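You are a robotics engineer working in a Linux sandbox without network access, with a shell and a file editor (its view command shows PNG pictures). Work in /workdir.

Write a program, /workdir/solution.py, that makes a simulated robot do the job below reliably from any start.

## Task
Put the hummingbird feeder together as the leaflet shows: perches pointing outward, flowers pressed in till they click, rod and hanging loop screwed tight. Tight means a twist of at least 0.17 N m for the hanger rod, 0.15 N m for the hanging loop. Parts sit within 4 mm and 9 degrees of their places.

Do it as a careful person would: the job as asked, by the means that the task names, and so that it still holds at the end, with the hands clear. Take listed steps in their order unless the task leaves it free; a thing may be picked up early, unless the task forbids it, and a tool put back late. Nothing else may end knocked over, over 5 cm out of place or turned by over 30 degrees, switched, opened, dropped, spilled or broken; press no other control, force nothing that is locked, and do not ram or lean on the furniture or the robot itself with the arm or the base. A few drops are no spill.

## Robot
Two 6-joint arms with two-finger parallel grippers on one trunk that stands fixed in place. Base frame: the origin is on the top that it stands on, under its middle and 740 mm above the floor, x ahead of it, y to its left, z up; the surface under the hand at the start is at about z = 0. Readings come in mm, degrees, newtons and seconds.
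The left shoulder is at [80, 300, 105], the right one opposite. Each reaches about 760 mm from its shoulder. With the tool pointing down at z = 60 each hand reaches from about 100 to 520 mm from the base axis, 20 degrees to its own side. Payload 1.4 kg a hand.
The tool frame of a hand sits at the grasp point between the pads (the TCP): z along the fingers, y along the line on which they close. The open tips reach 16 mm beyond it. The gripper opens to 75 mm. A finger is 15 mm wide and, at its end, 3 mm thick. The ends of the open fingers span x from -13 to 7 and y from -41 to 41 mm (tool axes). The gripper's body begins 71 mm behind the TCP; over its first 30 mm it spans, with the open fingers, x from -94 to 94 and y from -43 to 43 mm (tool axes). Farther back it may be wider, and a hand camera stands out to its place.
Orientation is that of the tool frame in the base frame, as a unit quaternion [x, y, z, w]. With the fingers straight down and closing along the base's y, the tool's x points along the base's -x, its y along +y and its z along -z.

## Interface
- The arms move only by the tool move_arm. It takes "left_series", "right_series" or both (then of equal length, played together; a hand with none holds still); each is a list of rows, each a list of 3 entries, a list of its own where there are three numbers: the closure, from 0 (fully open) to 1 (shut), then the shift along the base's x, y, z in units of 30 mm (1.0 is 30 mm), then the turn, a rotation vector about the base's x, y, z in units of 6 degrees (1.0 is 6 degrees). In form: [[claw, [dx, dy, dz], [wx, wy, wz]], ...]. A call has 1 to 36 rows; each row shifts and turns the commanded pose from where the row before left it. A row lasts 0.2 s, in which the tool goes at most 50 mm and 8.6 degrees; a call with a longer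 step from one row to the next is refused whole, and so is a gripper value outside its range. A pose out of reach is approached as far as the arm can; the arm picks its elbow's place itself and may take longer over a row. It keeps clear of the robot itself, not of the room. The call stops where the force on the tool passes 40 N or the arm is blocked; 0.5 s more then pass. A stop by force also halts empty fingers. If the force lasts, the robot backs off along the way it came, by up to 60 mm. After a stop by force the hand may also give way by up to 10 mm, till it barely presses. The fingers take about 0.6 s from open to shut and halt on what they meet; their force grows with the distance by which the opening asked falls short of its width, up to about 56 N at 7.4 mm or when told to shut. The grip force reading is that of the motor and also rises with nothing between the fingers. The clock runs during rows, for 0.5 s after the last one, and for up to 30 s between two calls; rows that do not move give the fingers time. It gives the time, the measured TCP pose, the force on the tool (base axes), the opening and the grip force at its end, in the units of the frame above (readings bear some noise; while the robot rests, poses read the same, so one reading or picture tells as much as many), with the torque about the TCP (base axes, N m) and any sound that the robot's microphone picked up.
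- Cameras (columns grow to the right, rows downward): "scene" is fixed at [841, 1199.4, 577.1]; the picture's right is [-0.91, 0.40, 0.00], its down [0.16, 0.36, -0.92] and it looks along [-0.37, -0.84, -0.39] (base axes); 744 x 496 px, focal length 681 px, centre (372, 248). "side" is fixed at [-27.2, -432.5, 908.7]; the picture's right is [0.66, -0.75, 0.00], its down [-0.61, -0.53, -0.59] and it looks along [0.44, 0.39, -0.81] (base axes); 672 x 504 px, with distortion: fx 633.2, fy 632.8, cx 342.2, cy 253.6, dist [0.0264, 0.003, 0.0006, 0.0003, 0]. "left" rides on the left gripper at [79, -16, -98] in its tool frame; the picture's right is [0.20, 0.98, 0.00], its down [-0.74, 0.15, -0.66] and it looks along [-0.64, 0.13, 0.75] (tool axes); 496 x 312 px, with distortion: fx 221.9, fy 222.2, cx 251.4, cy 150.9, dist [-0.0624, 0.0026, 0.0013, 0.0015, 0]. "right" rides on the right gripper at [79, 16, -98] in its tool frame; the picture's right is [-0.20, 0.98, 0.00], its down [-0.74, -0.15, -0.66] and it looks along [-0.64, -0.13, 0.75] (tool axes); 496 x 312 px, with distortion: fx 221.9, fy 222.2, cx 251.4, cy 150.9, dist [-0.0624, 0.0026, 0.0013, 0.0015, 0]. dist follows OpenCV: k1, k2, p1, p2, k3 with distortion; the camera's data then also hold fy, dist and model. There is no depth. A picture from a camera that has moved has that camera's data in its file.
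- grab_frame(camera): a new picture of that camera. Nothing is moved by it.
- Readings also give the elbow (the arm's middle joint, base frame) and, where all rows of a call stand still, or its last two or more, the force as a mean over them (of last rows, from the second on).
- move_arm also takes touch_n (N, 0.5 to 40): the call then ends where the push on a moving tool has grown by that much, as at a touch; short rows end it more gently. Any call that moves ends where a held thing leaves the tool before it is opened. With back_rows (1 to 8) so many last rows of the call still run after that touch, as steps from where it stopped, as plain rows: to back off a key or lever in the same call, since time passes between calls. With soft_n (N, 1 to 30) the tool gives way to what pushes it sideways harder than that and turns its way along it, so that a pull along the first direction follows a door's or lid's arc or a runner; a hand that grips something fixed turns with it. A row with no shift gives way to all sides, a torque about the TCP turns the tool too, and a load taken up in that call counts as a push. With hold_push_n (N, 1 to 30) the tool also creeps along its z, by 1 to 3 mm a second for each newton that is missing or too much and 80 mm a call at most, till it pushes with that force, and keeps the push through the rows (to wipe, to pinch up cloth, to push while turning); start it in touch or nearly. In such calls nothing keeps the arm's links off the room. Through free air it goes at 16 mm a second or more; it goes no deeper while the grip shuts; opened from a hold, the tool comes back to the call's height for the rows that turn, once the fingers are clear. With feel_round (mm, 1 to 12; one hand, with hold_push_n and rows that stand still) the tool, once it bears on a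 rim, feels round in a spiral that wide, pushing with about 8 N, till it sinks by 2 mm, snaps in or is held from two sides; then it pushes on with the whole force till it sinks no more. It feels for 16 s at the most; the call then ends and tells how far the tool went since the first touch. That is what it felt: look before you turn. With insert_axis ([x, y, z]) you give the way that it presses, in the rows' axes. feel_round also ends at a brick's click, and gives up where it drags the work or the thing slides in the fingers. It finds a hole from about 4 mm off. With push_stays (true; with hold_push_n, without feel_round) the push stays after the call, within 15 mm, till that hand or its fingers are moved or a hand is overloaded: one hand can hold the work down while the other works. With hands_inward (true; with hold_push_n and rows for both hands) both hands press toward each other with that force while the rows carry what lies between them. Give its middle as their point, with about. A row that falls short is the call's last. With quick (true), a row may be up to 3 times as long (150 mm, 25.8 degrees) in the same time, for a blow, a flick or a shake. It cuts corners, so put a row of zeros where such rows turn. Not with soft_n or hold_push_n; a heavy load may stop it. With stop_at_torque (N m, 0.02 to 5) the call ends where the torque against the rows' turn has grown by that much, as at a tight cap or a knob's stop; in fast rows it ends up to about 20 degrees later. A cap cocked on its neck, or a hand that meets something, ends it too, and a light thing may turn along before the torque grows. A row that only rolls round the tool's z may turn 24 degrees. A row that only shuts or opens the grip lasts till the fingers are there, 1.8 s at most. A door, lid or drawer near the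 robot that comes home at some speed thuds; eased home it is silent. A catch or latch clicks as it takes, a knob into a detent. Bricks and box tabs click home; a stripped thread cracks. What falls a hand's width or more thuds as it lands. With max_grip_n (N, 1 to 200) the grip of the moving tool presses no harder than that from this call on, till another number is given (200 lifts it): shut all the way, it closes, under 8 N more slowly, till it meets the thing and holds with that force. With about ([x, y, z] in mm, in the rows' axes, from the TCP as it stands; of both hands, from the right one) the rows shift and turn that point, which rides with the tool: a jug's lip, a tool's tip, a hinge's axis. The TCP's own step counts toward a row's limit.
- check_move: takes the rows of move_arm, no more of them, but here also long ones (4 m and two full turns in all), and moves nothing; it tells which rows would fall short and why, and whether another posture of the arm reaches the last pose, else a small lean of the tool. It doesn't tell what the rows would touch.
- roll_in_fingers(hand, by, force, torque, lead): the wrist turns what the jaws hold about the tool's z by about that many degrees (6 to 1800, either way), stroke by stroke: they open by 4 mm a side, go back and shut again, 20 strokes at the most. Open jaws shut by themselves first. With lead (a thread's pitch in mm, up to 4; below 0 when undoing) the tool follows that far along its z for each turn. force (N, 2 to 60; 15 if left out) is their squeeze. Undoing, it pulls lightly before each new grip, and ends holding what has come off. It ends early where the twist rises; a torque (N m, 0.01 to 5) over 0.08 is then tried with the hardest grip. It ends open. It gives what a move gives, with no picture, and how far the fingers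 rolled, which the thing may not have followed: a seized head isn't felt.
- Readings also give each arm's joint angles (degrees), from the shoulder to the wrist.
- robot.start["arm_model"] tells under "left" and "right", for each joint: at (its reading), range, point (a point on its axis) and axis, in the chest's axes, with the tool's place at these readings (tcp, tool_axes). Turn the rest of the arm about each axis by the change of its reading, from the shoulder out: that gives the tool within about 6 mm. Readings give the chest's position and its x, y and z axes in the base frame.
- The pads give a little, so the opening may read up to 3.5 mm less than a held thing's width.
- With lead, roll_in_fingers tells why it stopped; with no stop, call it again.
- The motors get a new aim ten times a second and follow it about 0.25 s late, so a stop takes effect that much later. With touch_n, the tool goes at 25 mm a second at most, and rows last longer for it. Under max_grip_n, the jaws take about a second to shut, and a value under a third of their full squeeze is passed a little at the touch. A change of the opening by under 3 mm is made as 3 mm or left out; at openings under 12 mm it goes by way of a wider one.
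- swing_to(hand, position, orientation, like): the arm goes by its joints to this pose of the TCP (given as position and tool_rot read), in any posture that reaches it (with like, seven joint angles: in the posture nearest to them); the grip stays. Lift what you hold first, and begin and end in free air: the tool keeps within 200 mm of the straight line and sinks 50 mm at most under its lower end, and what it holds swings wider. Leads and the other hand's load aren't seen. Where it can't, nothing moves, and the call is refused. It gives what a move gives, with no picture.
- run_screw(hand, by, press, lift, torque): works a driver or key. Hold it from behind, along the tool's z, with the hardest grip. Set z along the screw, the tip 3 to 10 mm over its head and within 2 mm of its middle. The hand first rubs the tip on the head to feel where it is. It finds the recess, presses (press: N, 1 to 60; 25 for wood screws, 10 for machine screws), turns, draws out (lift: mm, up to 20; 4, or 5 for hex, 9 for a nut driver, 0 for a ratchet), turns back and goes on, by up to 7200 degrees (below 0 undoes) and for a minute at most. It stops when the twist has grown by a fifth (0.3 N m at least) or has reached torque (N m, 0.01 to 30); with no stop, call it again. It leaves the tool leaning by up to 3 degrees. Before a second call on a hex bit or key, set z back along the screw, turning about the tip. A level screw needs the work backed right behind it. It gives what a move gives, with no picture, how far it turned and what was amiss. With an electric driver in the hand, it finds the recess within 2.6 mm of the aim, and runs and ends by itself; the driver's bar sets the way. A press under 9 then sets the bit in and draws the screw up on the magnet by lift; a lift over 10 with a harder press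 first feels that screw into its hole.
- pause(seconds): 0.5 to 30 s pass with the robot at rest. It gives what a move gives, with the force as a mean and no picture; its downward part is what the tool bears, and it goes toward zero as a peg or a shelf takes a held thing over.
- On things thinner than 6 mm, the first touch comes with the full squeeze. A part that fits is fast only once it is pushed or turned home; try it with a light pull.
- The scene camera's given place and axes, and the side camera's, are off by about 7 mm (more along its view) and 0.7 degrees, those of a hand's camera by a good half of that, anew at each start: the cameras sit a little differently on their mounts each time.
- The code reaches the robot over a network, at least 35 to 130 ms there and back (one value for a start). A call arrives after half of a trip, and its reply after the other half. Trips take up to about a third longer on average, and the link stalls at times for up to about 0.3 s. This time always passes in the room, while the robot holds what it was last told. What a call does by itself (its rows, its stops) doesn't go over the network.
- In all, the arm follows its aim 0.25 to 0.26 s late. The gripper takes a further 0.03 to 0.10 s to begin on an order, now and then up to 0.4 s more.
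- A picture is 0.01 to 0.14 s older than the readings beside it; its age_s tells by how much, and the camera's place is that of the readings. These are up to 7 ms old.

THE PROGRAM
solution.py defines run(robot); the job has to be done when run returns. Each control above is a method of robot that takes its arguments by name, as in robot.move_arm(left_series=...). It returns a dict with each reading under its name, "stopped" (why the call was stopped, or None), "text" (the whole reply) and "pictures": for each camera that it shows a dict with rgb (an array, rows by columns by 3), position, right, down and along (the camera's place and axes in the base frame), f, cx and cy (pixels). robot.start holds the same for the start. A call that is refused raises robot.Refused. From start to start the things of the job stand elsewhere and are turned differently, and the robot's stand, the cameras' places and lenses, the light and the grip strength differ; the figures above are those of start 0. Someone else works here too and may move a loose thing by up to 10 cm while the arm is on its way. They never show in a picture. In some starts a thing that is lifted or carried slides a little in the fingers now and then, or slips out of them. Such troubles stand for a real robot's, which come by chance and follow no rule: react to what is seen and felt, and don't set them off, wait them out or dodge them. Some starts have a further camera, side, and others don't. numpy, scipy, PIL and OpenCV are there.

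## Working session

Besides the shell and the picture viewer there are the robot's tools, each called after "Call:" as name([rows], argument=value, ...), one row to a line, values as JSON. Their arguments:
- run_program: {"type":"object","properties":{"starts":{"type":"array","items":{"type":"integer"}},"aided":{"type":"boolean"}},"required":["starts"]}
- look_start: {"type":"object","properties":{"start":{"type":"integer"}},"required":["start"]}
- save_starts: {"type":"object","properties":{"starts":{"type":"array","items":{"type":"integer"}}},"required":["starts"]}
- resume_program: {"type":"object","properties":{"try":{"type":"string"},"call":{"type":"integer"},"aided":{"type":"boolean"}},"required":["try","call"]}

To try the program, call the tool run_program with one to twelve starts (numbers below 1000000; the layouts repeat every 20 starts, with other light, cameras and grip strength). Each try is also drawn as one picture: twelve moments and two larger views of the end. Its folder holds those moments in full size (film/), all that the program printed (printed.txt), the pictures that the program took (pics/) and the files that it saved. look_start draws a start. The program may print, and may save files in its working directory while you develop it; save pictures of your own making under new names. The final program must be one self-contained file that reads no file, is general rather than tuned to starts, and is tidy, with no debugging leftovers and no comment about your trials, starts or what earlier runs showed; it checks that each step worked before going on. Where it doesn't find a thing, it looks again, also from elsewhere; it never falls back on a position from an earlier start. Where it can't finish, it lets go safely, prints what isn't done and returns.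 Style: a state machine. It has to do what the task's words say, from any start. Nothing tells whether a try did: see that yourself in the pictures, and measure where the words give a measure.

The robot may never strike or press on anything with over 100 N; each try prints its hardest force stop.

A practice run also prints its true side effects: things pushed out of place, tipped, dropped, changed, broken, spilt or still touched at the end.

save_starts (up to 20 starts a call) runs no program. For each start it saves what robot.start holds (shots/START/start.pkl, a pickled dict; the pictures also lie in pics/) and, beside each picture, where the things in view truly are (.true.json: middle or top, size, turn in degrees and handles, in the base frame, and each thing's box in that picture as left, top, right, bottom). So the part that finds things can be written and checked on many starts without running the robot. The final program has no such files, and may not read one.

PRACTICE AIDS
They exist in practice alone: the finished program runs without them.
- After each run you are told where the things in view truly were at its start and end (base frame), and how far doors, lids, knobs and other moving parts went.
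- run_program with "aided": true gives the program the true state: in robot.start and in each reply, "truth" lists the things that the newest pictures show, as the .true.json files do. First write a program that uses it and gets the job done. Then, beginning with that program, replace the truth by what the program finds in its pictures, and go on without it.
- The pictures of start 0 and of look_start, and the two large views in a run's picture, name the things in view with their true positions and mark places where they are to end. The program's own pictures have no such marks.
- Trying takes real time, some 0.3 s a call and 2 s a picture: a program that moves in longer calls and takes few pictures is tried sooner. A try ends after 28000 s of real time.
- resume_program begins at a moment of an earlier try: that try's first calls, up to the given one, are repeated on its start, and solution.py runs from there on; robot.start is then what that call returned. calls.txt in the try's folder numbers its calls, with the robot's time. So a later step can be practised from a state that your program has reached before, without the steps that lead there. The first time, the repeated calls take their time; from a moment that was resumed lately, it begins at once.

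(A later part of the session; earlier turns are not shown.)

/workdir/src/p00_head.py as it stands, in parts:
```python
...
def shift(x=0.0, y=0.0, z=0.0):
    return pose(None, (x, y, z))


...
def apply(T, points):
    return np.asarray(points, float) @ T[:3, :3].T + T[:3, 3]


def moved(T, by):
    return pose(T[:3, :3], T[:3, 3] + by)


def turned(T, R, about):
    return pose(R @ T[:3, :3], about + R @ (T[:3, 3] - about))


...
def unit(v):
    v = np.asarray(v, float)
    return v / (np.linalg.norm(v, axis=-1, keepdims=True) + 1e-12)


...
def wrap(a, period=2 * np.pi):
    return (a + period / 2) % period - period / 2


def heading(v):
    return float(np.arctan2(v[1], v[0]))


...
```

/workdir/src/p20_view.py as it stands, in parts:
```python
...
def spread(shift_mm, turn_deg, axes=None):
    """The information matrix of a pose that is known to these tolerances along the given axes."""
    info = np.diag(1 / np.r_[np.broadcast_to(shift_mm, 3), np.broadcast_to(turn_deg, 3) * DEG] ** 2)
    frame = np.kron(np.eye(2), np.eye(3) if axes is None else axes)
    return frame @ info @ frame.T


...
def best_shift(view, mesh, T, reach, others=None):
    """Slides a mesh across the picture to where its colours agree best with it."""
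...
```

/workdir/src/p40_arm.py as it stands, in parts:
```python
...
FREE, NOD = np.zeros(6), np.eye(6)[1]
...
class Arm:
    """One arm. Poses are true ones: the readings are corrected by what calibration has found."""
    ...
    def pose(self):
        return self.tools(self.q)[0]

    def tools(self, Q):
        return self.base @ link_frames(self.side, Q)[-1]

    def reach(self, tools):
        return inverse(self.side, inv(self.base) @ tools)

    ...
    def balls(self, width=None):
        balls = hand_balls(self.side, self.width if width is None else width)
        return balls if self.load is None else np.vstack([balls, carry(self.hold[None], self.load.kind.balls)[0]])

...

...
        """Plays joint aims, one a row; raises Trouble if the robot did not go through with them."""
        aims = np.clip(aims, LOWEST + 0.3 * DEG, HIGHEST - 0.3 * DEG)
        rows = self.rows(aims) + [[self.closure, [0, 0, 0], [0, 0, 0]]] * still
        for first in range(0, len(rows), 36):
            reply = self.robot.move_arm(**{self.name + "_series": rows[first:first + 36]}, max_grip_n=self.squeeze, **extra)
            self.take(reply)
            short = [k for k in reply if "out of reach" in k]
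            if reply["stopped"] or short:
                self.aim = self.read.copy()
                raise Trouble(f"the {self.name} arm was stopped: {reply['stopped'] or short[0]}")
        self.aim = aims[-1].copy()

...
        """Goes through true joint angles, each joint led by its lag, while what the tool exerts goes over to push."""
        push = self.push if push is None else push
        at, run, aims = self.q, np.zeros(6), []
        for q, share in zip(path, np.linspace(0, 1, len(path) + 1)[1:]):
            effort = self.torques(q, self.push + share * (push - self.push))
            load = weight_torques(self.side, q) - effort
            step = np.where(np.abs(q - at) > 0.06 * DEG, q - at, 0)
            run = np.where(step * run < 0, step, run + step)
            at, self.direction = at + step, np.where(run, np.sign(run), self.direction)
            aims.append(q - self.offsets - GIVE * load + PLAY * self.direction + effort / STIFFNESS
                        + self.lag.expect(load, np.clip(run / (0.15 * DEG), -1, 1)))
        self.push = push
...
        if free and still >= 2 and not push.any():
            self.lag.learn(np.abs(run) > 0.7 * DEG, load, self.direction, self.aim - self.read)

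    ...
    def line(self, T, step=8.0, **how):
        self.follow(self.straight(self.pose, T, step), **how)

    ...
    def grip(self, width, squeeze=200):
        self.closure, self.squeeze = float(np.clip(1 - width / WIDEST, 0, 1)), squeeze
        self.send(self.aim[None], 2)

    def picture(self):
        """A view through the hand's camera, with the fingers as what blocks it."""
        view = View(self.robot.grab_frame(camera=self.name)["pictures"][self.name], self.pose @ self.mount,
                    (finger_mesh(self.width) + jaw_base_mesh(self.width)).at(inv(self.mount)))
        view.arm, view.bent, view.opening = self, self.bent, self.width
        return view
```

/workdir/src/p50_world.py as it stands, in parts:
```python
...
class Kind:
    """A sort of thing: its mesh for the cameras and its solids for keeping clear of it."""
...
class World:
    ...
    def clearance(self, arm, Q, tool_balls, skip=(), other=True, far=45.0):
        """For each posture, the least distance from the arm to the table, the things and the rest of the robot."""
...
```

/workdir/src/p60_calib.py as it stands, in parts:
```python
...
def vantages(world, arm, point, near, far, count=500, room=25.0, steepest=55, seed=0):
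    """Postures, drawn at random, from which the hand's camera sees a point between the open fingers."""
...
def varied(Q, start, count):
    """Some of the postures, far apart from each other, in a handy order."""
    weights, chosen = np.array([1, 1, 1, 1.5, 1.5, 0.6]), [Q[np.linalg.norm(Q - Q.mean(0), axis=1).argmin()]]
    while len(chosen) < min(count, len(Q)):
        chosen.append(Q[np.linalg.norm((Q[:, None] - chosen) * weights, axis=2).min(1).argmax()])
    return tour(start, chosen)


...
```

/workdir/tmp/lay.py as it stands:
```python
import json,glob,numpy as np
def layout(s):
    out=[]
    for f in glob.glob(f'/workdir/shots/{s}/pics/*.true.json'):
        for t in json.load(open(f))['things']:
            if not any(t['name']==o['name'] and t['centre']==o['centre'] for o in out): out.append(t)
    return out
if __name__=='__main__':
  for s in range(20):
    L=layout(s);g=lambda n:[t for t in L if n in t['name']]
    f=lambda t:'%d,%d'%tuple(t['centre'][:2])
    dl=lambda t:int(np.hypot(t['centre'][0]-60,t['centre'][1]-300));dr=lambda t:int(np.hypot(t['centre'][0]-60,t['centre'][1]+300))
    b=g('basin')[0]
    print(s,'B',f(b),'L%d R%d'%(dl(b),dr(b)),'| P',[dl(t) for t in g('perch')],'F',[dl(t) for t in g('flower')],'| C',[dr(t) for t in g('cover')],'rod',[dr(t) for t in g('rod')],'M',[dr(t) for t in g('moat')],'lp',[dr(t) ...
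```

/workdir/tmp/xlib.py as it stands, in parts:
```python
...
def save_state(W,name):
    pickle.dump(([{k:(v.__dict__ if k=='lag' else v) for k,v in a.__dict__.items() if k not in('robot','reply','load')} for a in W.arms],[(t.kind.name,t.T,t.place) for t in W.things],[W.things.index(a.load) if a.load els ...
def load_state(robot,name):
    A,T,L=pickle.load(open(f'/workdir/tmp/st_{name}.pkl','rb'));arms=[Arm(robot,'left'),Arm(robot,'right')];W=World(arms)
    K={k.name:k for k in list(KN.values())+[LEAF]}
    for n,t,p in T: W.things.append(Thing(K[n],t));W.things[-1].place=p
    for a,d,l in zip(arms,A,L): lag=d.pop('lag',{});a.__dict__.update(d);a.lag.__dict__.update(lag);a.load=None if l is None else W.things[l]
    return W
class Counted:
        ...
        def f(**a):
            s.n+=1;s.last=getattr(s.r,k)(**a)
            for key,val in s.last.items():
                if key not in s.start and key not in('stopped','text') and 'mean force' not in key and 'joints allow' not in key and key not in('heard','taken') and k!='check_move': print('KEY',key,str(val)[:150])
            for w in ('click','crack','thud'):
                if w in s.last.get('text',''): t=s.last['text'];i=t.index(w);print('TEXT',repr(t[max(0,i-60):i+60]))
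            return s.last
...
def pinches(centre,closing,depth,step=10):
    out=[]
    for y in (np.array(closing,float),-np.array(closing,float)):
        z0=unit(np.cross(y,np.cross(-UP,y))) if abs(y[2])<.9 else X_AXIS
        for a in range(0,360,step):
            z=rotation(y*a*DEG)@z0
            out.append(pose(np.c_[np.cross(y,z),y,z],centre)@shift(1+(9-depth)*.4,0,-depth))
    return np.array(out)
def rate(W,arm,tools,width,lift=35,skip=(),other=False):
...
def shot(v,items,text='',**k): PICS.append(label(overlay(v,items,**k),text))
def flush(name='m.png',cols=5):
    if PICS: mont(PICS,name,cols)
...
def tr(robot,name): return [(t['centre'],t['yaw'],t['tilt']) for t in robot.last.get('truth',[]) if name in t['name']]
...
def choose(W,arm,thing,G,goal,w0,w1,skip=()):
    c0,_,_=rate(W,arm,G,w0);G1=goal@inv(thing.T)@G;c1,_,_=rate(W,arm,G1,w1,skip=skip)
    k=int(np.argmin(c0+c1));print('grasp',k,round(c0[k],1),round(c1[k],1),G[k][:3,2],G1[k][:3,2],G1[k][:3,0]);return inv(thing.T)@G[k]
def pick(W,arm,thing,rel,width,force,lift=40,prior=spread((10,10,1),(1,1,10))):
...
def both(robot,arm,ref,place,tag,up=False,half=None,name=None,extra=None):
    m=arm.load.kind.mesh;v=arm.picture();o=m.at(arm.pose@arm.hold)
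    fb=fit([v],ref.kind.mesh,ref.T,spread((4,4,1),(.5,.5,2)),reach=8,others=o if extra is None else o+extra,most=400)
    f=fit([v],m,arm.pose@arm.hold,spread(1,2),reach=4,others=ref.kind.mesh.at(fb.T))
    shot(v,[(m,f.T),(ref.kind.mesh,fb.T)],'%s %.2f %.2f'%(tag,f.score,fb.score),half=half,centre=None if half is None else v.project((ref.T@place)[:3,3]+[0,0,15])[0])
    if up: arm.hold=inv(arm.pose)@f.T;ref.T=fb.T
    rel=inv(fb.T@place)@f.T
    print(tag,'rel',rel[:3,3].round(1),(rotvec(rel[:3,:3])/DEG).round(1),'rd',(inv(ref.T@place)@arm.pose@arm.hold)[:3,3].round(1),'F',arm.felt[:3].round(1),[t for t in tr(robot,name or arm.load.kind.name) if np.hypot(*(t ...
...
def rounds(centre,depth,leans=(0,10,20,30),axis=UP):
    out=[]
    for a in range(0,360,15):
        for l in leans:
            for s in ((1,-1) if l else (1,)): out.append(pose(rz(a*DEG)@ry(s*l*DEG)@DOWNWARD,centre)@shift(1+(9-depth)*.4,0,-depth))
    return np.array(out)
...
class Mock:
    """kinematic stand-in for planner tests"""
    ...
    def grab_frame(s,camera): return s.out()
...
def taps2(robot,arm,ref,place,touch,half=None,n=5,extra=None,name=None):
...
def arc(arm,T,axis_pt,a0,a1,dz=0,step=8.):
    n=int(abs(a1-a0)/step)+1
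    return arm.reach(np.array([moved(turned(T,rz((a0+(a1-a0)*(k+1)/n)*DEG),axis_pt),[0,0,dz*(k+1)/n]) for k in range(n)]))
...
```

Call:
resume_program(try="025_start6", call=224, aided=true)

```text
start 6: the program ran to its end; ended at 632 s after 62 calls; force stops 0; side effects: none; picture: runs/026_start6/film.png
truly, at the start (base frame, mm): feeder basin middle [300.0, -100.0, 34.0], turned -179.0 degrees; feeder cover middle [298.0, -327.0, 10.0], turned 166.0 degrees; bird perch middle [161.0, 143.0, 6.0], turned -176.0 degrees; bird perch middle [290.0, 375.0, 6.0], turned 138.0 degrees; bird perch middle [488.0, 157.0, 6.0], turned 40.0 degrees; bird perch middle [286.0, 261.0, 6.0], turned 100.0 degrees; ant moat middle [502.0, -250.0, 10.0], turned 60.0 degrees; feeding flower middle [485.0, 4.0, 11.0], turned 46.0 degrees; feeding flower middle [401.0, 48.0, 11.0], turned -66.0 degrees; feeding flower middle [497.0, 304.0, 11.0], turned -63.0 degrees; feeding flower middle [310.0, 87.0, 11.0], turned -53.0 degrees; hanger rod middle [470.0, -310.0, 66.0], turned -90.0 degrees; hanging loop middle [546.0, -397.0, 8.0], turned -120.0 degrees; leaflet middle [658.0, 2.0, 133.0], turned -89.0 degrees
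truly, at the end (base frame, mm): feeder basin middle [300.0, -100.0, 34.0], turned -179.0 degrees; feeder cover middle [300.0, -100.0, 44.0], turned -178.0 degrees; bird perch middle [161.0, 143.0, 6.0], turned -176.0 degrees; bird perch middle [290.0, 375.0, 6.0], turned 138.0 degrees; bird perch middle [488.0, 157.0, 6.0], turned 40.0 degrees; bird perch middle [299.0, 0.0, 24.0], turned 91.0 degrees; ant moat middle [502.0, -250.0, 10.0], turned 60.0 degrees; feeding flower middle [485.0, 4.0, 11.0], turned 46.0 degrees; feeding flower middle [401.0, 48.0, 11.0], turned -66.0 degrees; feeding flower middle [497.0, 304.0, 11.0], turned -63.0 degrees; feeding flower middle [299.0, -50.0, 40.0], turned -71.0 degrees; hanger rod middle [300.0, -100.0, 107.0], turned -61.0 degrees; hanging loop middle [546.0, -397.0, 8.0], turned -120.0 degrees; leaflet middle [658.0, 2.0, 133.0], turned -89.0 degrees
-160 15
s0 F [-1.  -2.5  0.1] M [-0.01  0.07  0.05] w 17.5 lagf 0.18 [(110.0, 93.0)] ([300.0, -100.0, 34.0], -179.0) 
s1 F [-1.3 -2.7  0. ] M [-0.01  0.07  0.07] w 17.3 lagf 0.19 [(109.0, -60.0)] ([300.0, -100.0, 34.0], -179.0) 
s2 F [-1.  -2.6 -0. ] M [0.   0.04 0.03] w 17.5 lagf 0.16 [(109.0, 146.0)] ([300.0, -100.0, 34.0], -179.0) 
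s3 F [-1.3 -2.9 -0. ] M [-0.03 -0.01  0.09] w 17.5 lagf 0.36 [(108.0, -7.0)] ([300.0, -100.0, 34.0], -179.0) 
s4 F [-0.9 -3.  -0.4] M [-0.02  0.05  0.02] w 17.3 lagf -0.03 [(108.0, -161.0)] ([300.0, -100.0, 34.0], -179.0) 
s5 F [-0.8 -3.   0. ] M [-0.02  0.08  0.03] w 17.3 lagf 0.46 [(108.0, 45.0)] ([300.0, -100.0, 34.0], -179.0) 
s6 F [-1.3 -2.6 -0. ] M [0.01 0.04 0.09] w 17.5 lagf 0.20 [(107.0, -54.0)] ([300.0, -100.0, 34.0], -179.0) 
s7 F [-0.9 -2.7  0.4] M [0.03 0.07 0.08] w 17.5 lagf 0.48 [(107.0, -56.0)] ([300.0, -100.0, 34.0], -179.0) 
s8 F [-1.5 -2.3  0.1] M [ 0.07 -0.02  0.06] w 17.5 lagf 0.30 [(107.0, -56.0)] ([300.0, -100.0, 34.0], -179.0) 
s9 F [-1.6 -2.4 -0.1] M [0.01 0.02 0.09] w 16.9 lagf 0.60 [(107.0, -60.0)] ([300.0, -100.0, 34.0], -179.0) 
s10 F [-1.4 -2.3  0.1] M [-0.01 -0.01  0.14] w 16.9 lagf 0.50 [(107.0, -60.0)] ([300.0, -100.0, 34.0], -179.0) 
s11 F [-1.2 -3.   0.1] M [ 0.02 -0.01  0.15] w 16.9 lagf 0.55 [(107.0, -61.0)] ([300.0, -100.0, 34.0], -179.0) 
calls 62
```

```bash
cd /workdir
python - <<'EOF'
s=open('src/p40_arm.py').read()
s=s.replace("def send(self, aims, still=2):","def send(self, aims, still=2, **extra):").replace("max_grip_n=self.squeeze)","max_grip_n=self.squeeze, **extra)")
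s=s.replace("def follow(self, path, push=None, still=2, free=True):","def follow(self, path, push=None, still=2, free=True, **extra):").replace("self.send(np.array(aims), still)","self.send(np.array(aims), still, **extra)")
open('src/p40_arm.py','w').write(s)
EOF
cat > solution.py <<'EOF'
import sys;sys.path.insert(0,'/workdir/tmp')
from xlib import *
def run(robot):
    robot=Counted(robot)
    W=load_state(robot,'r4');L,R=W.arms;B=W.all(BASIN)[0];D=R.load;T,ax=pickle.load(open('/workdir/tmp/r4x.pkl','rb'))
    def rep(tag):
        robot.grab_frame(camera='right');print(tag,'F',R.felt[:3].round(1),'M',R.felt[3:],'w',R.width,'g',R.reply['right_grasp_force'],'psi %.1f'%(wrap(heading(R.pose[:3,1])-heading(T[:3,1]))/DEG),[(t[0][2],t[1]) for t in tr(robot,'rod')],tr(robot,'basin')[0][:2] if tr(robot,'basin') else '',R.heard.strip())
    R.line(turned(T,rz(40*DEG),ax));R.grip(0,200);rep('shut');at=40
    for k in range(4):
        R.follow(arc(R,T,ax,at,at-8,0,3),free=False,still=0);at-=8;rep('s')
    for tq in (.1,.15,.2):
        try: R.follow(arc(R,T,ax,at,at-20,0,3),free=False,still=0,stop_at_torque=tq);at-=20
        except Trouble as e: print(e);at=wrap(heading(R.pose[:3,1])-heading(T[:3,1]))/DEG
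        rep(tq)
    # axial slip force
    T1=R.pose
    for n in (10,15,20,25,30):
        try: R.follow(R.reach(np.array([T1]*4)),push=np.r_[0,0,-n,0,0,0.])
        except Trouble as e: print(e);break
        print(n,R.felt[:3],R.pose[2,3]-T1[2,3])
    R.line(R.pose,push=FREE,free=False);R.grip(30);rep('open')
EOF
```

```text
(no output)
```

Call:
resume_program(try="026_start6", call=286, aided=true)

```text
start 6: the program ran to its end; ended at 662 s after 25 calls; force stops 0; side effects: none; picture: runs/027_start6/film.png
truly, at the start (base frame, mm): feeder basin middle [300.0, -100.0, 34.0], turned -179.0 degrees; feeder cover middle [298.0, -327.0, 10.0], turned 166.0 degrees; bird perch middle [161.0, 143.0, 6.0], turned -176.0 degrees; bird perch middle [290.0, 375.0, 6.0], turned 138.0 degrees; bird perch middle [488.0, 157.0, 6.0], turned 40.0 degrees; bird perch middle [286.0, 261.0, 6.0], turned 100.0 degrees; ant moat middle [502.0, -250.0, 10.0], turned 60.0 degrees; feeding flower middle [485.0, 4.0, 11.0], turned 46.0 degrees; feeding flower middle [401.0, 48.0, 11.0], turned -66.0 degrees; feeding flower middle [497.0, 304.0, 11.0], turned -63.0 degrees; feeding flower middle [310.0, 87.0, 11.0], turned -53.0 degrees; hanger rod middle [470.0, -310.0, 66.0], turned -90.0 degrees; hanging loop middle [546.0, -397.0, 8.0], turned -120.0 degrees; leaflet middle [658.0, 2.0, 133.0], turned -89.0 degrees
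truly, at the end (base frame, mm): feeder basin middle [299.0, -100.0, 34.0], turned 177.0 degrees; feeder cover middle [299.0, -100.0, 44.0], turned 178.0 degrees; bird perch middle [161.0, 143.0, 6.0], turned -176.0 degrees; bird perch middle [290.0, 375.0, 6.0], turned 138.0 degrees; bird perch middle [488.0, 157.0, 6.0], turned 40.0 degrees; bird perch middle [305.0, 0.0, 24.0], turned 87.0 degrees; ant moat middle [502.0, -250.0, 10.0], turned 60.0 degrees; feeding flower middle [485.0, 4.0, 11.0], turned 46.0 degrees; feeding flower middle [401.0, 48.0, 11.0], turned -66.0 degrees; feeding flower middle [497.0, 304.0, 11.0], turned -63.0 degrees; feeding flower middle [301.0, -50.0, 40.0], turned -75.0 degrees; hanger rod middle [299.0, -100.0, 107.0], turned -70.0 degrees; hanging loop middle [546.0, -397.0, 8.0], turned -120.0 degrees; leaflet middle [658.0, 2.0, 133.0], turned -89.0 degrees
shut F [2.3 0.4 1.2] M [0.01 0.22 0.05] w 16.7 g 51.9 psi 39.9 [(107.0, -61.0)] ([300.0, -100.0, 34.0], -179.0) 
s F [3.2 0.7 0.1] M [0.   0.07 0.31] w 16.7 g 52.2 psi 34.2 [(107.0, -63.0)] ([300.0, -100.0, 34.0], -180.0) 
s F [2.1 0.1 1.4] M [-0.04  0.    0.17] w 16.7 g 52.2 psi 25.6 [(107.0, -64.0)] ([300.0, -100.0, 34.0], -180.0) 
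s F [3.2 1.2 1.2] M [-0.02  0.04  0.29] w 16.7 g 52.1 psi 18.0 [(107.0, -64.0)] ([300.0, -100.0, 34.0], -180.0) 
s F [ 1.6  0.5 -2. ] M [-0.04 -0.01  0.35] w 16.7 g 51.2 psi 10.2 [(107.0, -68.0)] ([300.0, -100.0, 34.0], 178.0) 
0.1 F [-1.3 -2.9  0.1] M [0.01 0.03 0.29] w 16.7 g 52.0 psi -9.6 [(107.0, -70.0)] ([299.0, -100.0, 34.0], 177.0) 
0.15 F [-0.5 -2.4 -0.6] M [ 0.09 -0.02  0.32] w 16.7 g 52.0 psi -29.9 [(107.0, -70.0)] ([299.0, -100.0, 34.0], 177.0) 
0.2 F [-1. -3. -1.] M [ 0.04 -0.03  0.26] w 16.7 g 52.1 psi -50.2 [(107.0, -70.0)] ([299.0, -100.0, 34.0], 177.0) 
10 [ 0.47  0.2  11.69] 0.21861435693097064
15 [-0.29  0.61 16.71] -0.17502485351735686
20 [-1.15  0.05 20.89] 0.07727453153762553
25 [-0.71 -1.04 23.33] -3.9960461863809087
30 [-0.22 -0.76 24.71] -4.988143144289154
open F [ 0.1 -0.5  0.6] M [-0.02 -0.03  0.05] w 29.8 g 0.0 psi -50.4 [(107.0, -70.0)] ([299.0, -100.0, 34.0], 177.0)
```

```bash
cd /workdir
cat > solution.py <<'EOF'
import sys;sys.path.insert(0,'/workdir/tmp')
from xlib import *
def run(robot):
    robot=Counted(robot)
    W=load_state(robot,'r4');L,R=W.arms;B=W.all(BASIN)[0];D=R.load;R.load=None
    D.T=pose(None,(299.3,-99.5,53.7));R.line(moved(R.pose,[0,0,1])@shift(z=-45))
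    v=R.picture();f=fit([v],ROD.mesh,D.T,spread((3,3,.5),(.3,.3,1)),reach=8);D.T=f.T;shot(v,[(ROD.mesh,f.T)],'%.2f'%f.score);print(f.T[:3,3])
    M=W.all(MOAT)[0];place=pose(D.T[:3,:3].T@rz(.6)@M.T[:3,:3],(0,0,74.7))
    G=M.T@rounds((0,0,10),6,leans=(20,30));G1=D.T@place@shift(z=20)
    rel=choose(W,R,M,G,G1,70,56)
    pick(W,R,M,rel,70,25,lift=35,prior=spread((10,10,1),(1,1,1)))
    W.go(R,moved(D.T@place,[0,0,31.5+16])@inv(R.hold))
    both(robot,R,D,place,'h',True,70,'moat');print(D.T[:3,3])
    print('calls',robot.n);save_state(W,'m1')
    goal=taps2(robot,R,D,place,31.5,70,n=5,name='moat')
    print('calls',robot.n);save_state(W,'m2')
    R.line(moved(goal,[0,0,-2])@inv(R.hold),2.5,free=False);both(robot,R,D,place,'end',False,70,'moat')
    R.grip(70);R.load=None;M.T=goal;R.line(R.pose@shift(z=-40));R.picture();print(tr(robot,'moat'))
    print('calls',robot.n);save_state(W,'m3')
    flush()
EOF
```

```text
(no output)
```

Call:
resume_program(try="026_start6", call=286, aided=true)

```text
start 6: the program ran to its end; ended at 672 s after 23 calls; force stops 0; side effects: none; picture: runs/028_start6/film.png
truly, at the start (base frame, mm): feeder basin middle [300.0, -100.0, 34.0], turned -179.0 degrees; feeder cover middle [298.0, -327.0, 10.0], turned 166.0 degrees; bird perch middle [161.0, 143.0, 6.0], turned -176.0 degrees; bird perch middle [290.0, 375.0, 6.0], turned 138.0 degrees; bird perch middle [488.0, 157.0, 6.0], turned 40.0 degrees; bird perch middle [286.0, 261.0, 6.0], turned 100.0 degrees; ant moat middle [502.0, -250.0, 10.0], turned 60.0 degrees; feeding flower middle [485.0, 4.0, 11.0], turned 46.0 degrees; feeding flower middle [401.0, 48.0, 11.0], turned -66.0 degrees; feeding flower middle [497.0, 304.0, 11.0], turned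 -63.0 degrees; feeding flower middle [310.0, 87.0, 11.0], turned -53.0 degrees; hanger rod middle [470.0, -310.0, 66.0], turned -90.0 degrees; hanging loop middle [546.0, -397.0, 8.0], turned -120.0 degrees; leaflet middle [658.0, 2.0, 133.0], turned -89.0 degrees
truly, at the end (base frame, mm): feeder basin middle [300.0, -100.0, 34.0], turned -179.0 degrees; feeder cover middle [300.0, -100.0, 44.0], turned -178.0 degrees; bird perch middle [161.0, 143.0, 6.0], turned -176.0 degrees; bird perch middle [290.0, 375.0, 6.0], turned 138.0 degrees; bird perch middle [488.0, 157.0, 6.0], turned 40.0 degrees; bird perch middle [299.0, 0.0, 24.0], turned 91.0 degrees; ant moat middle [301.0, -100.0, 139.0], turned 96.0 degrees; feeding flower middle [485.0, 4.0, 11.0], turned 46.0 degrees; feeding flower middle [401.0, 48.0, 11.0], turned -66.0 degrees; feeding flower middle [497.0, 304.0, 11.0], turned -63.0 degrees; feeding flower middle [299.0, -50.0, 40.0], turned -71.0 degrees; hanger rod middle [300.0, -100.0, 107.0], turned -61.0 degrees; hanging loop middle [546.0, -397.0, 8.0], turned -120.0 degrees; leaflet middle [658.0, 2.0, 133.0], turned -89.0 degrees
[299.52 -98.84  53.81]
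grasp 18 2.4 1.9 [ 0.25 -0.43 -0.87] [ 0.45 -0.22 -0.87] [ 0.78 -0.37  0.5 ]
d [-0.23 -0.03  1.61  0.99 -0.44 -0.46]
grip p [-0.88  0.91 -0.1 ] r [ 0.09 -0.31 -0.38] F [-0.5  1.6  3.9] M [-0.02  0.13 -0.03] w 49.2  21.4
hold [ 0.16  0.55 -0.28  0.92 -0.2   0.03] [-0.04  0.63 -2.38]
h rel [ 2.3  2.1 44.8] [ 0.1  1.  -0.4] rd [ 2.3  2.1 44.8] F [ 0.  -0.1  0.5] [([298.0, -97.0, 181.0], 95.0, 1)] 
[299.52 -98.84  53.81]
calls 12
   hover [-0.91  0.81] 1.0
   hover [-0.6   0.92] 1.2
   hover [-0.01 -0.04] 1.6
h0 rel [ 1.9  2.3 33.4] [ 0.1 -0.4 -0.5] rd [-0.3  0.2 33.1] F [ 0.  -0.2  0.6] [([301.0, -101.0, 169.0], 95.0, 0)] 
0 rel [ 0.8  0.1 26.1] [ 0.7  0.5 -0.7] rd [ 0.8  0.1 26.1] F [-0.6 -1.3 -0.2] [([301.0, -99.0, 162.0], 95.0, 1)] 
calls 18
end rel [ 0.6 -0.5  2.5] [-0.4  0.7 -0.7] rd [ 0.6 -0.3  2.3] F [-0.4  2.4  3.5] [([301.0, -100.0, 139.0], 96.0, 1)] 
[([301.0, -100.0, 139.0], 96.0, 0)]
calls 23
```

View /workdir/runs/028_start6/m.png

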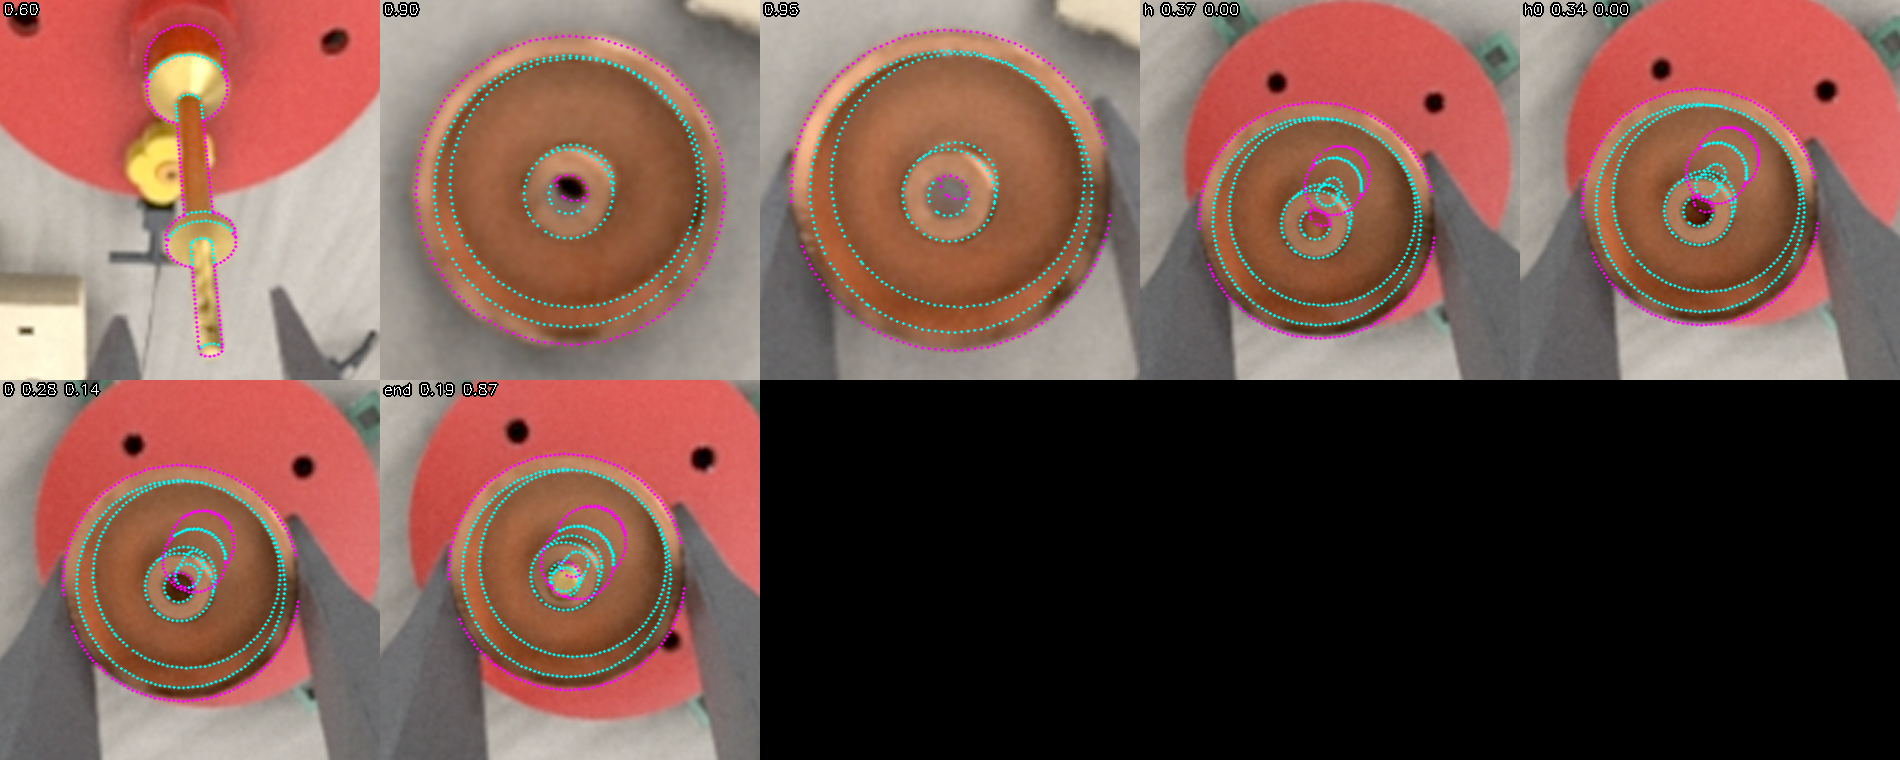

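```bash
cd /workdir
cat > solution.py <<'EOF'
import sys;sys.path.insert(0,'/workdir/tmp')
from xlib import *
def run(robot):
    robot=Counted(robot)
    W=load_state(robot,'m3');L,R=W.arms;B=W.all(BASIN)[0];D=W.all(ROD)[0];M=W.all(MOAT)[0];P=W.all(LOOP)[0]
    Q=vantages(W,R,P.centre,130,200,3000,30,60);vs=[]
    for q in varied(Q,R.q,2): W.go(R,q);vs.append(R.picture())
    f=fit(vs,LOOP.mesh,best_shift(vs[0],LOOP.mesh,P.T,14),spread((10,10,2),(8,8,10)));P.T=f.T;print(f.score,P.T[2,:3])
    y=unit(np.cross(P.T[:3,2],UP));G=pinches(apply(P.T,(0,0,7)),y,9,step=5)
    best=None
    for a in range(0,360,15):
        goal=pose(rz(a*DEG),D.T[:3,3]+[0,0,106.2]);c=rate(W,R,G,34)[0]+rate(W,R,goal@inv(P.T)@G,26,skip=(D,))[0]
        if best is None or c.min()<best[0]: best=(c.min(),goal)
    place=inv(D.T)@best[1]
    rel=choose(W,R,P,G,best[1],34,26,skip=(D,))
    pick(W,R,P,rel,34,40,lift=35,prior=spread((4,4,1),(3,3,5)))
    W.go(R,moved(D.T@place,[0,0,16])@inv(R.hold))
    D.kind=Kind('top',ROD.mesh+MOAT.mesh.at(shift(z=74.7)),ROD.solids)
    both(robot,R,D,place,'h',True,50,'loop');print(D.T[:3,3]);K=D.kind;D.kind=ROD
    print('calls',robot.n);save_state(W,'l1');D.kind=K
    goal=taps2(robot,R,D,place,0,50,n=5,name='loop')
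    R.line(moved(goal,[0,0,-10])@inv(R.hold),1.5,free=False);both(robot,R,D,place,'end',False,50,'loop');D.kind=ROD
    print('calls',robot.n);save_state(W,'l2')
    flush()
EOF
```

```text
(no output)
```

Call:
resume_program(try="028_start6", call=309, aided=true)

```text
start 6: the program ran to its end; ended at 759 s after 47 calls; force stops 0; side effects: hb loop is still touched; picture: runs/029_start6/film.png
truly, at the start (base frame, mm): feeder basin middle [300.0, -100.0, 34.0], turned -179.0 degrees; feeder cover middle [298.0, -327.0, 10.0], turned 166.0 degrees; bird perch middle [161.0, 143.0, 6.0], turned -176.0 degrees; bird perch middle [290.0, 375.0, 6.0], turned 138.0 degrees; bird perch middle [488.0, 157.0, 6.0], turned 40.0 degrees; bird perch middle [286.0, 261.0, 6.0], turned 100.0 degrees; ant moat middle [502.0, -250.0, 10.0], turned 60.0 degrees; feeding flower middle [485.0, 4.0, 11.0], turned 46.0 degrees; feeding flower middle [401.0, 48.0, 11.0], turned -66.0 degrees; feeding flower middle [497.0, 304.0, 11.0], turned -63.0 degrees; feeding flower middle [310.0, 87.0, 11.0], turned -53.0 degrees; hanger rod middle [470.0, -310.0, 66.0], turned -90.0 degrees; hanging loop middle [546.0, -397.0, 8.0], turned -120.0 degrees; leaflet middle [658.0, 2.0, 133.0], turned -89.0 degrees
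truly, at the end (base frame, mm): feeder basin middle [301.0, -100.0, 34.0], turned -179.0 degrees; feeder cover middle [300.0, -100.0, 44.0], turned -178.0 degrees; bird perch middle [161.0, 143.0, 6.0], turned -176.0 degrees; bird perch middle [290.0, 375.0, 6.0], turned 138.0 degrees; bird perch middle [488.0, 157.0, 6.0], turned 40.0 degrees; bird perch middle [299.0, 0.0, 24.0], turned 91.0 degrees; ant moat middle [537.0, -151.0, 10.0], turned 102.0 degrees; feeding flower middle [485.0, 4.0, 11.0], turned 46.0 degrees; feeding flower middle [401.0, 48.0, 11.0], turned -66.0 degrees; feeding flower middle [497.0, 304.0, 11.0], turned -63.0 degrees; feeding flower middle [299.0, -50.0, 40.0], turned -71.0 degrees; hanger rod middle [301.0, -100.0, 107.0], turned -61.0 degrees; hanging loop middle [303.0, -102.0, 186.0], turned -165.0 degrees; leaflet middle [659.0, 2.0, 133.0], turned -89.0 degrees
0.8547450317989493 [ 0.12  0.96 -0.25]
grasp 63 2.9 2.6 [ 0.62 -0.34 -0.71] [-0.11  0.86 -0.5 ] [-0.07  0.5   0.86]
d [-2.77  2.55  2.71 -0.42  3.42  0.26]
grip p [ 1.32 -0.87  3.69] r [-0.68 -0.75  0.14] F [-3.9 -0.   0.4] M [ 0.01 -0.01 -0.01] w 18.8  35.9
hold [ 0.88 -0.02 -1.35 -0.58  0.95  0.23] [ 0.14 -0.19 -2.14]
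h rel [ 2.7 -5.2 11.5] [ 1.1  0.1 -0.4] rd [ 2.7 -5.2 11.5] F [-0.2 -0.5  0.5] [([299.0, -96.0, 195.0], -165.0, 1)] 
[ 303.02 -101.35   55.01]
calls 15
   hover [-0.56  1.76] 2.9
   hover [0.06 0.05] 2.9
h0 rel [-1.  -0.5  3.3] [0.6 1.4 1. ] rd [ 0.6 -0.2  2.9] F [ 0.1 -1.2  2.4] [([302.0, -101.0, 186.0], -165.0, 1)] 
0 rel [-2.3 -2.3  3. ] [-1.4  0.3 -1.3] rd [-2.3 -2.3  3. ] F [-1.7 -0.9  2.4] [([304.0, -100.0, 186.0], -165.0, 1)] 
   hover [0.4  0.57] 3.2
   hover [-0.29  0.67] 3.2
   hover [0.43 0.14] 3.2
h1 rel [-0.6 -2.   1.3] [0.6 1.3 0.3] rd [ 0.3 -0.2  3.2] F [-0.2 -1.6  2.1] [([302.0, -103.0, 186.0], -164.0, 1)] 
1 rel [-1.6 -2.7  1.9] [-1.   0.7 -1.7] rd [-1.6 -2.7  1.9] F [-1.8 -1.3  3. ] [([303.0, -101.0, 186.0], -164.0, 1)] 
   hover [0.35 0.21] 2.5
h2 rel [-0.4 -0.4  1.3] [0.6 1.3 0.1] rd [ 0.2 -0.2  2.5] F [-0.4 -0.7  1.8] [([302.0, -104.0, 186.0], -163.0, 1)] 
2 rel [-0.7  0.3  1.2] [-0.6  0.   0.6] rd [-0.7  0.3  1.2] F [-1.8 -0.8  2.7] [([304.0, -103.0, 186.0], -163.0, 1)] 
   hover [-0.83 -0.44] 1.6
   hover [1.18 0.35] 2.5
   hover [0.8  0.65] 2.6
   hover [-1.03  0.46] 1.7
   hover [ 0.19 -0.35] 2.2
h3 rel [-0.1 -1.5  1.1] [ 0.6  0.9 -0.6] rd [0.5 0.3 2.2] F [-0.1 -0.6  0.3] [([302.0, -103.0, 187.0], -164.0, 1)] 
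3 rel [-1.9 -0.8  1.7] [-1.   0.1 -0.1] rd [-1.9 -0.8  1.7] F [-2.  -0.4  2.4] [([304.0, -102.0, 186.0], -164.0, 1)] 
   hover [ 0.13 -0.5 ] 3.0
   hover [1.19 0.31] 2.8
   hover [-0.56  0.21] 2.4
   hover [-0.18 -0.6 ] 2.6
h4 rel [-0.   0.2  1.9] [ 0.7  0.8 -0.2] rd [1.  0.4 2.6] F [-0.4 -0.4  0.2] [([302.0, -104.0, 187.0], -164.0, 1)] 
4 rel [-0.6 -0.2  0.2] [-0.1 -0.3  0.6] rd [-0.6 -0.2  0.2] F [-1.8 -0.7  2.2] [([303.0, -103.0, 186.0], -164.0, 1)] 
end rel [-1.8 -3.  -0.2] [-1.4  0.8 -0.3] rd [-1.4 -1.4 -0.1] F [ 2.3 -1.5  2.4] [([303.0, -102.0, 186.0], -165.0, 3)] 
calls 47
```

View /workdir/runs/029_start6/m.png

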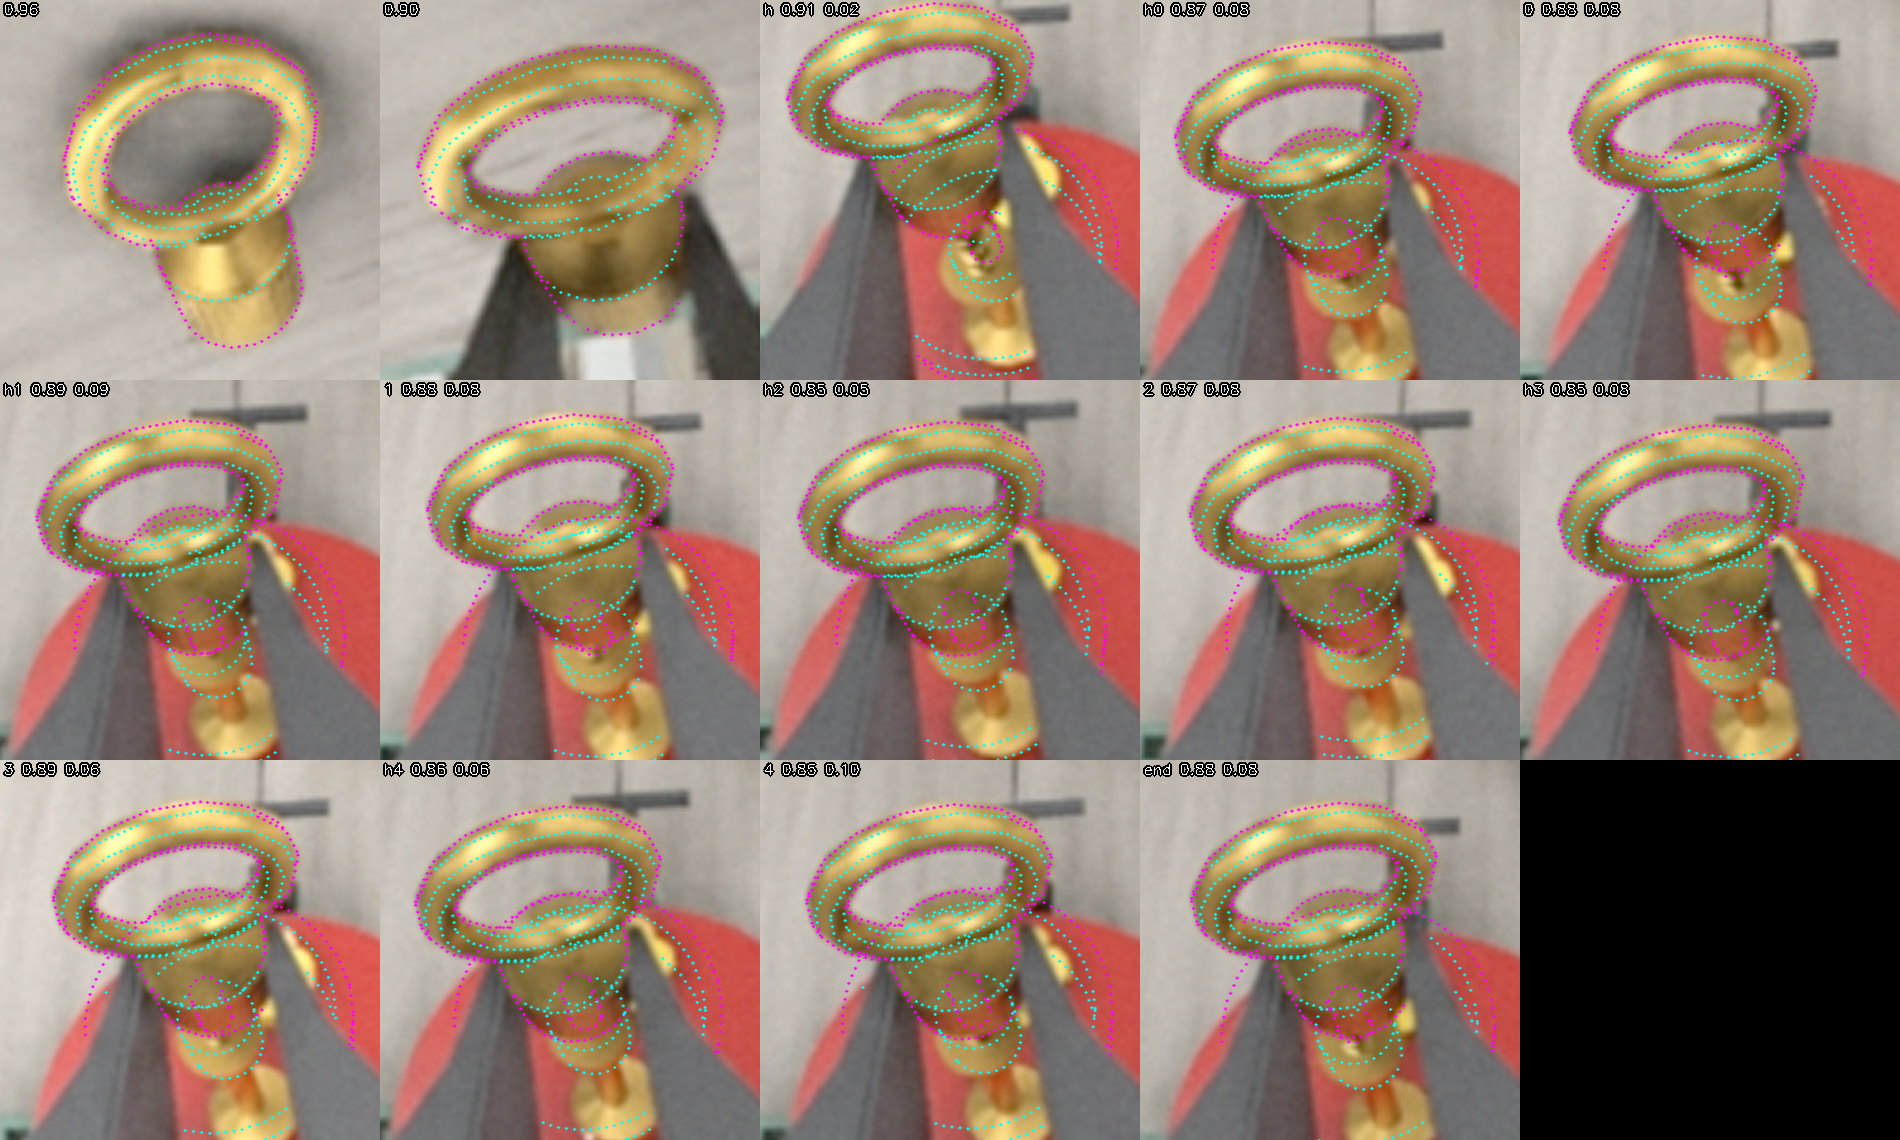

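View /workdir/runs/029_start6/film.png

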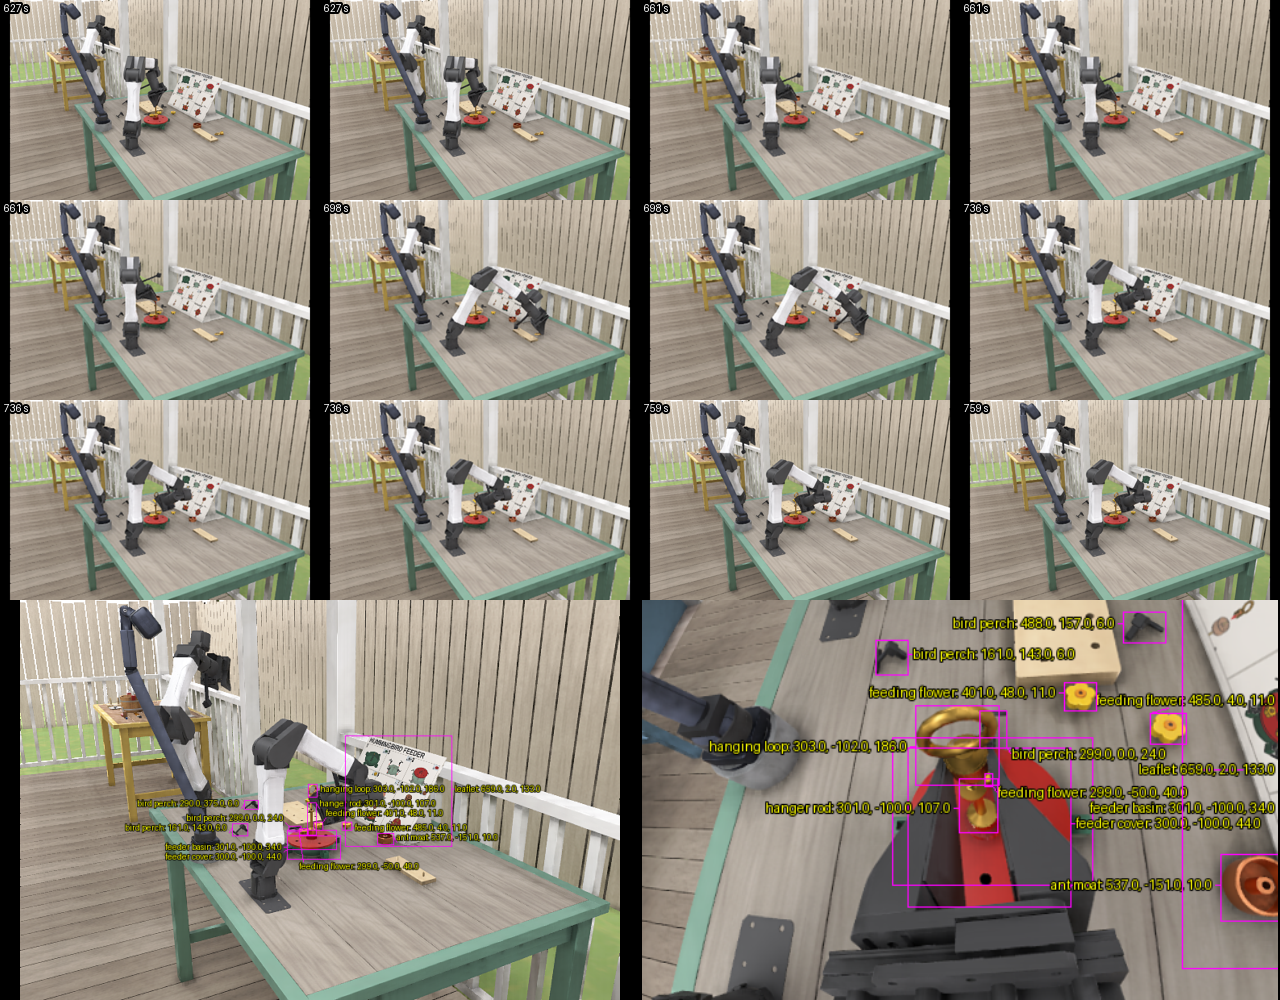

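```bash
cd /workdir && ls runs/029_start6/film runs/029_start6/pics | head -60; sed -n 300,326p runs/029_start6/calls.txt; cat > tmp/q1.py <<'EOF'
from xlib import *
M=Mock(6);W=load_state(M,'m3');L,R=W.arms;P=W.all(LOOP)[0]
R.read=R.aim.copy();print([(t.kind.name,t.T[:3,3]) for t in W.things if t.kind in(MOAT,ROD)],R.width,R.pose[:3,3])
R.width=70
Q=vantages(W,R,P.centre,130,200,3000,30,60)
q=varied(Q,R.q,2)[0];way=W.way(R,q,R.balls());print(R.q/DEG,np.array(way)/DEG)
QQ=np.linspace(R.q,way[0],15);print(W.clearance(R,QQ,R.balls()));print(R.tools(QQ)[:,:3,3])
EOF
cd tmp; python q1.py
```

```text
runs/029_start6/film:
00_627s.png
01_627s.png
02_661s.png
03_661s.png
04_661s.png
05_698s.png
06_698s.png
07_736s.png
08_736s.png
09_736s.png
10_759s.png
11_759s.png

runs/029_start6/pics:
370_right.json
370_right.png
373_right.json
373_right.png
375_right.json
375_right.png
378_right.json
378_right.png
384_right.json
384_right.png
386_right.json
386_right.png
389_right.json
389_right.png
391_right.json
391_right.png
395_right.json
395_right.png
397_right.json
397_right.png
399_right.json
399_right.png
401_right.json
401_right.png
408_right.json
408_right.png
410_right.json
410_right.png
415_right.json
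415_right.png
417_right.json
417_right.png
419_right.json
419_right.png
300 659.0 s move_arm
301 661.2 s move_arm
302 661.4 s grab_frame
303 663.3 s move_arm
304 663.4 s grab_frame
305 667.5 s move_arm
306 667.6 s grab_frame
307 669.2 s move_arm
308 671.4 s move_arm
309 671.6 s grab_frame
310 679.6 s move_arm
311 681.6 s move_arm
312 681.8 s grab_frame
313 687.7 s move_arm
314 687.8 s grab_frame
315 689.6 s move_arm
316 695.1 s move_arm
317 695.2 s grab_frame
318 698.0 s move_arm
319 699.9 s move_arm
320 701.3 s move_arm
321 703.2 s move_arm
322 703.3 s grab_frame
323 710.9 s move_arm
324 711.0 s grab_frame
325 713.3 s move_arm
326 715.6 s move_arm
[('moat', array([300.04, -99.53, 128.51])), ('rod', array([300.07, -99.41,  53.81]))] 70.3 [280.59 -89.68 183.87]
[ 65.93   4.04  97.35  79.83 -28.41 -88.67] [[ 65.93  -1.17  90.28  79.34 -28.41 -88.67]
 [ -9.29  20.39  76.61  46.87  -3.46  -0.4 ]
 [ -9.29  30.98  80.27  43.74  -3.46  -0.4 ]]
[25.85 28.17 30.77 33.61 36.63 39.8  41.93 43.99 45.   45.   45.   45.   45.   45.   45.  ]
[[280.59 -89.68 183.87]
 [280.98 -88.51 187.79]
 [281.35 -87.4  191.75]
 [281.69 -86.34 195.75]
 [282.   -85.34 199.78]
 [282.29 -84.39 203.84]
 [282.56 -83.5  207.93]
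 [282.8  -82.66 212.06]
 [283.01 -81.88 216.21]
 [283.19 -81.16 220.39]
 [283.35 -80.5  224.6 ]
 [283.48 -79.9  228.84]
 [283.58 -79.36 233.1 ]
 [283.65 -78.87 237.38]
 [283.7  -78.45 241.7 ]]
```

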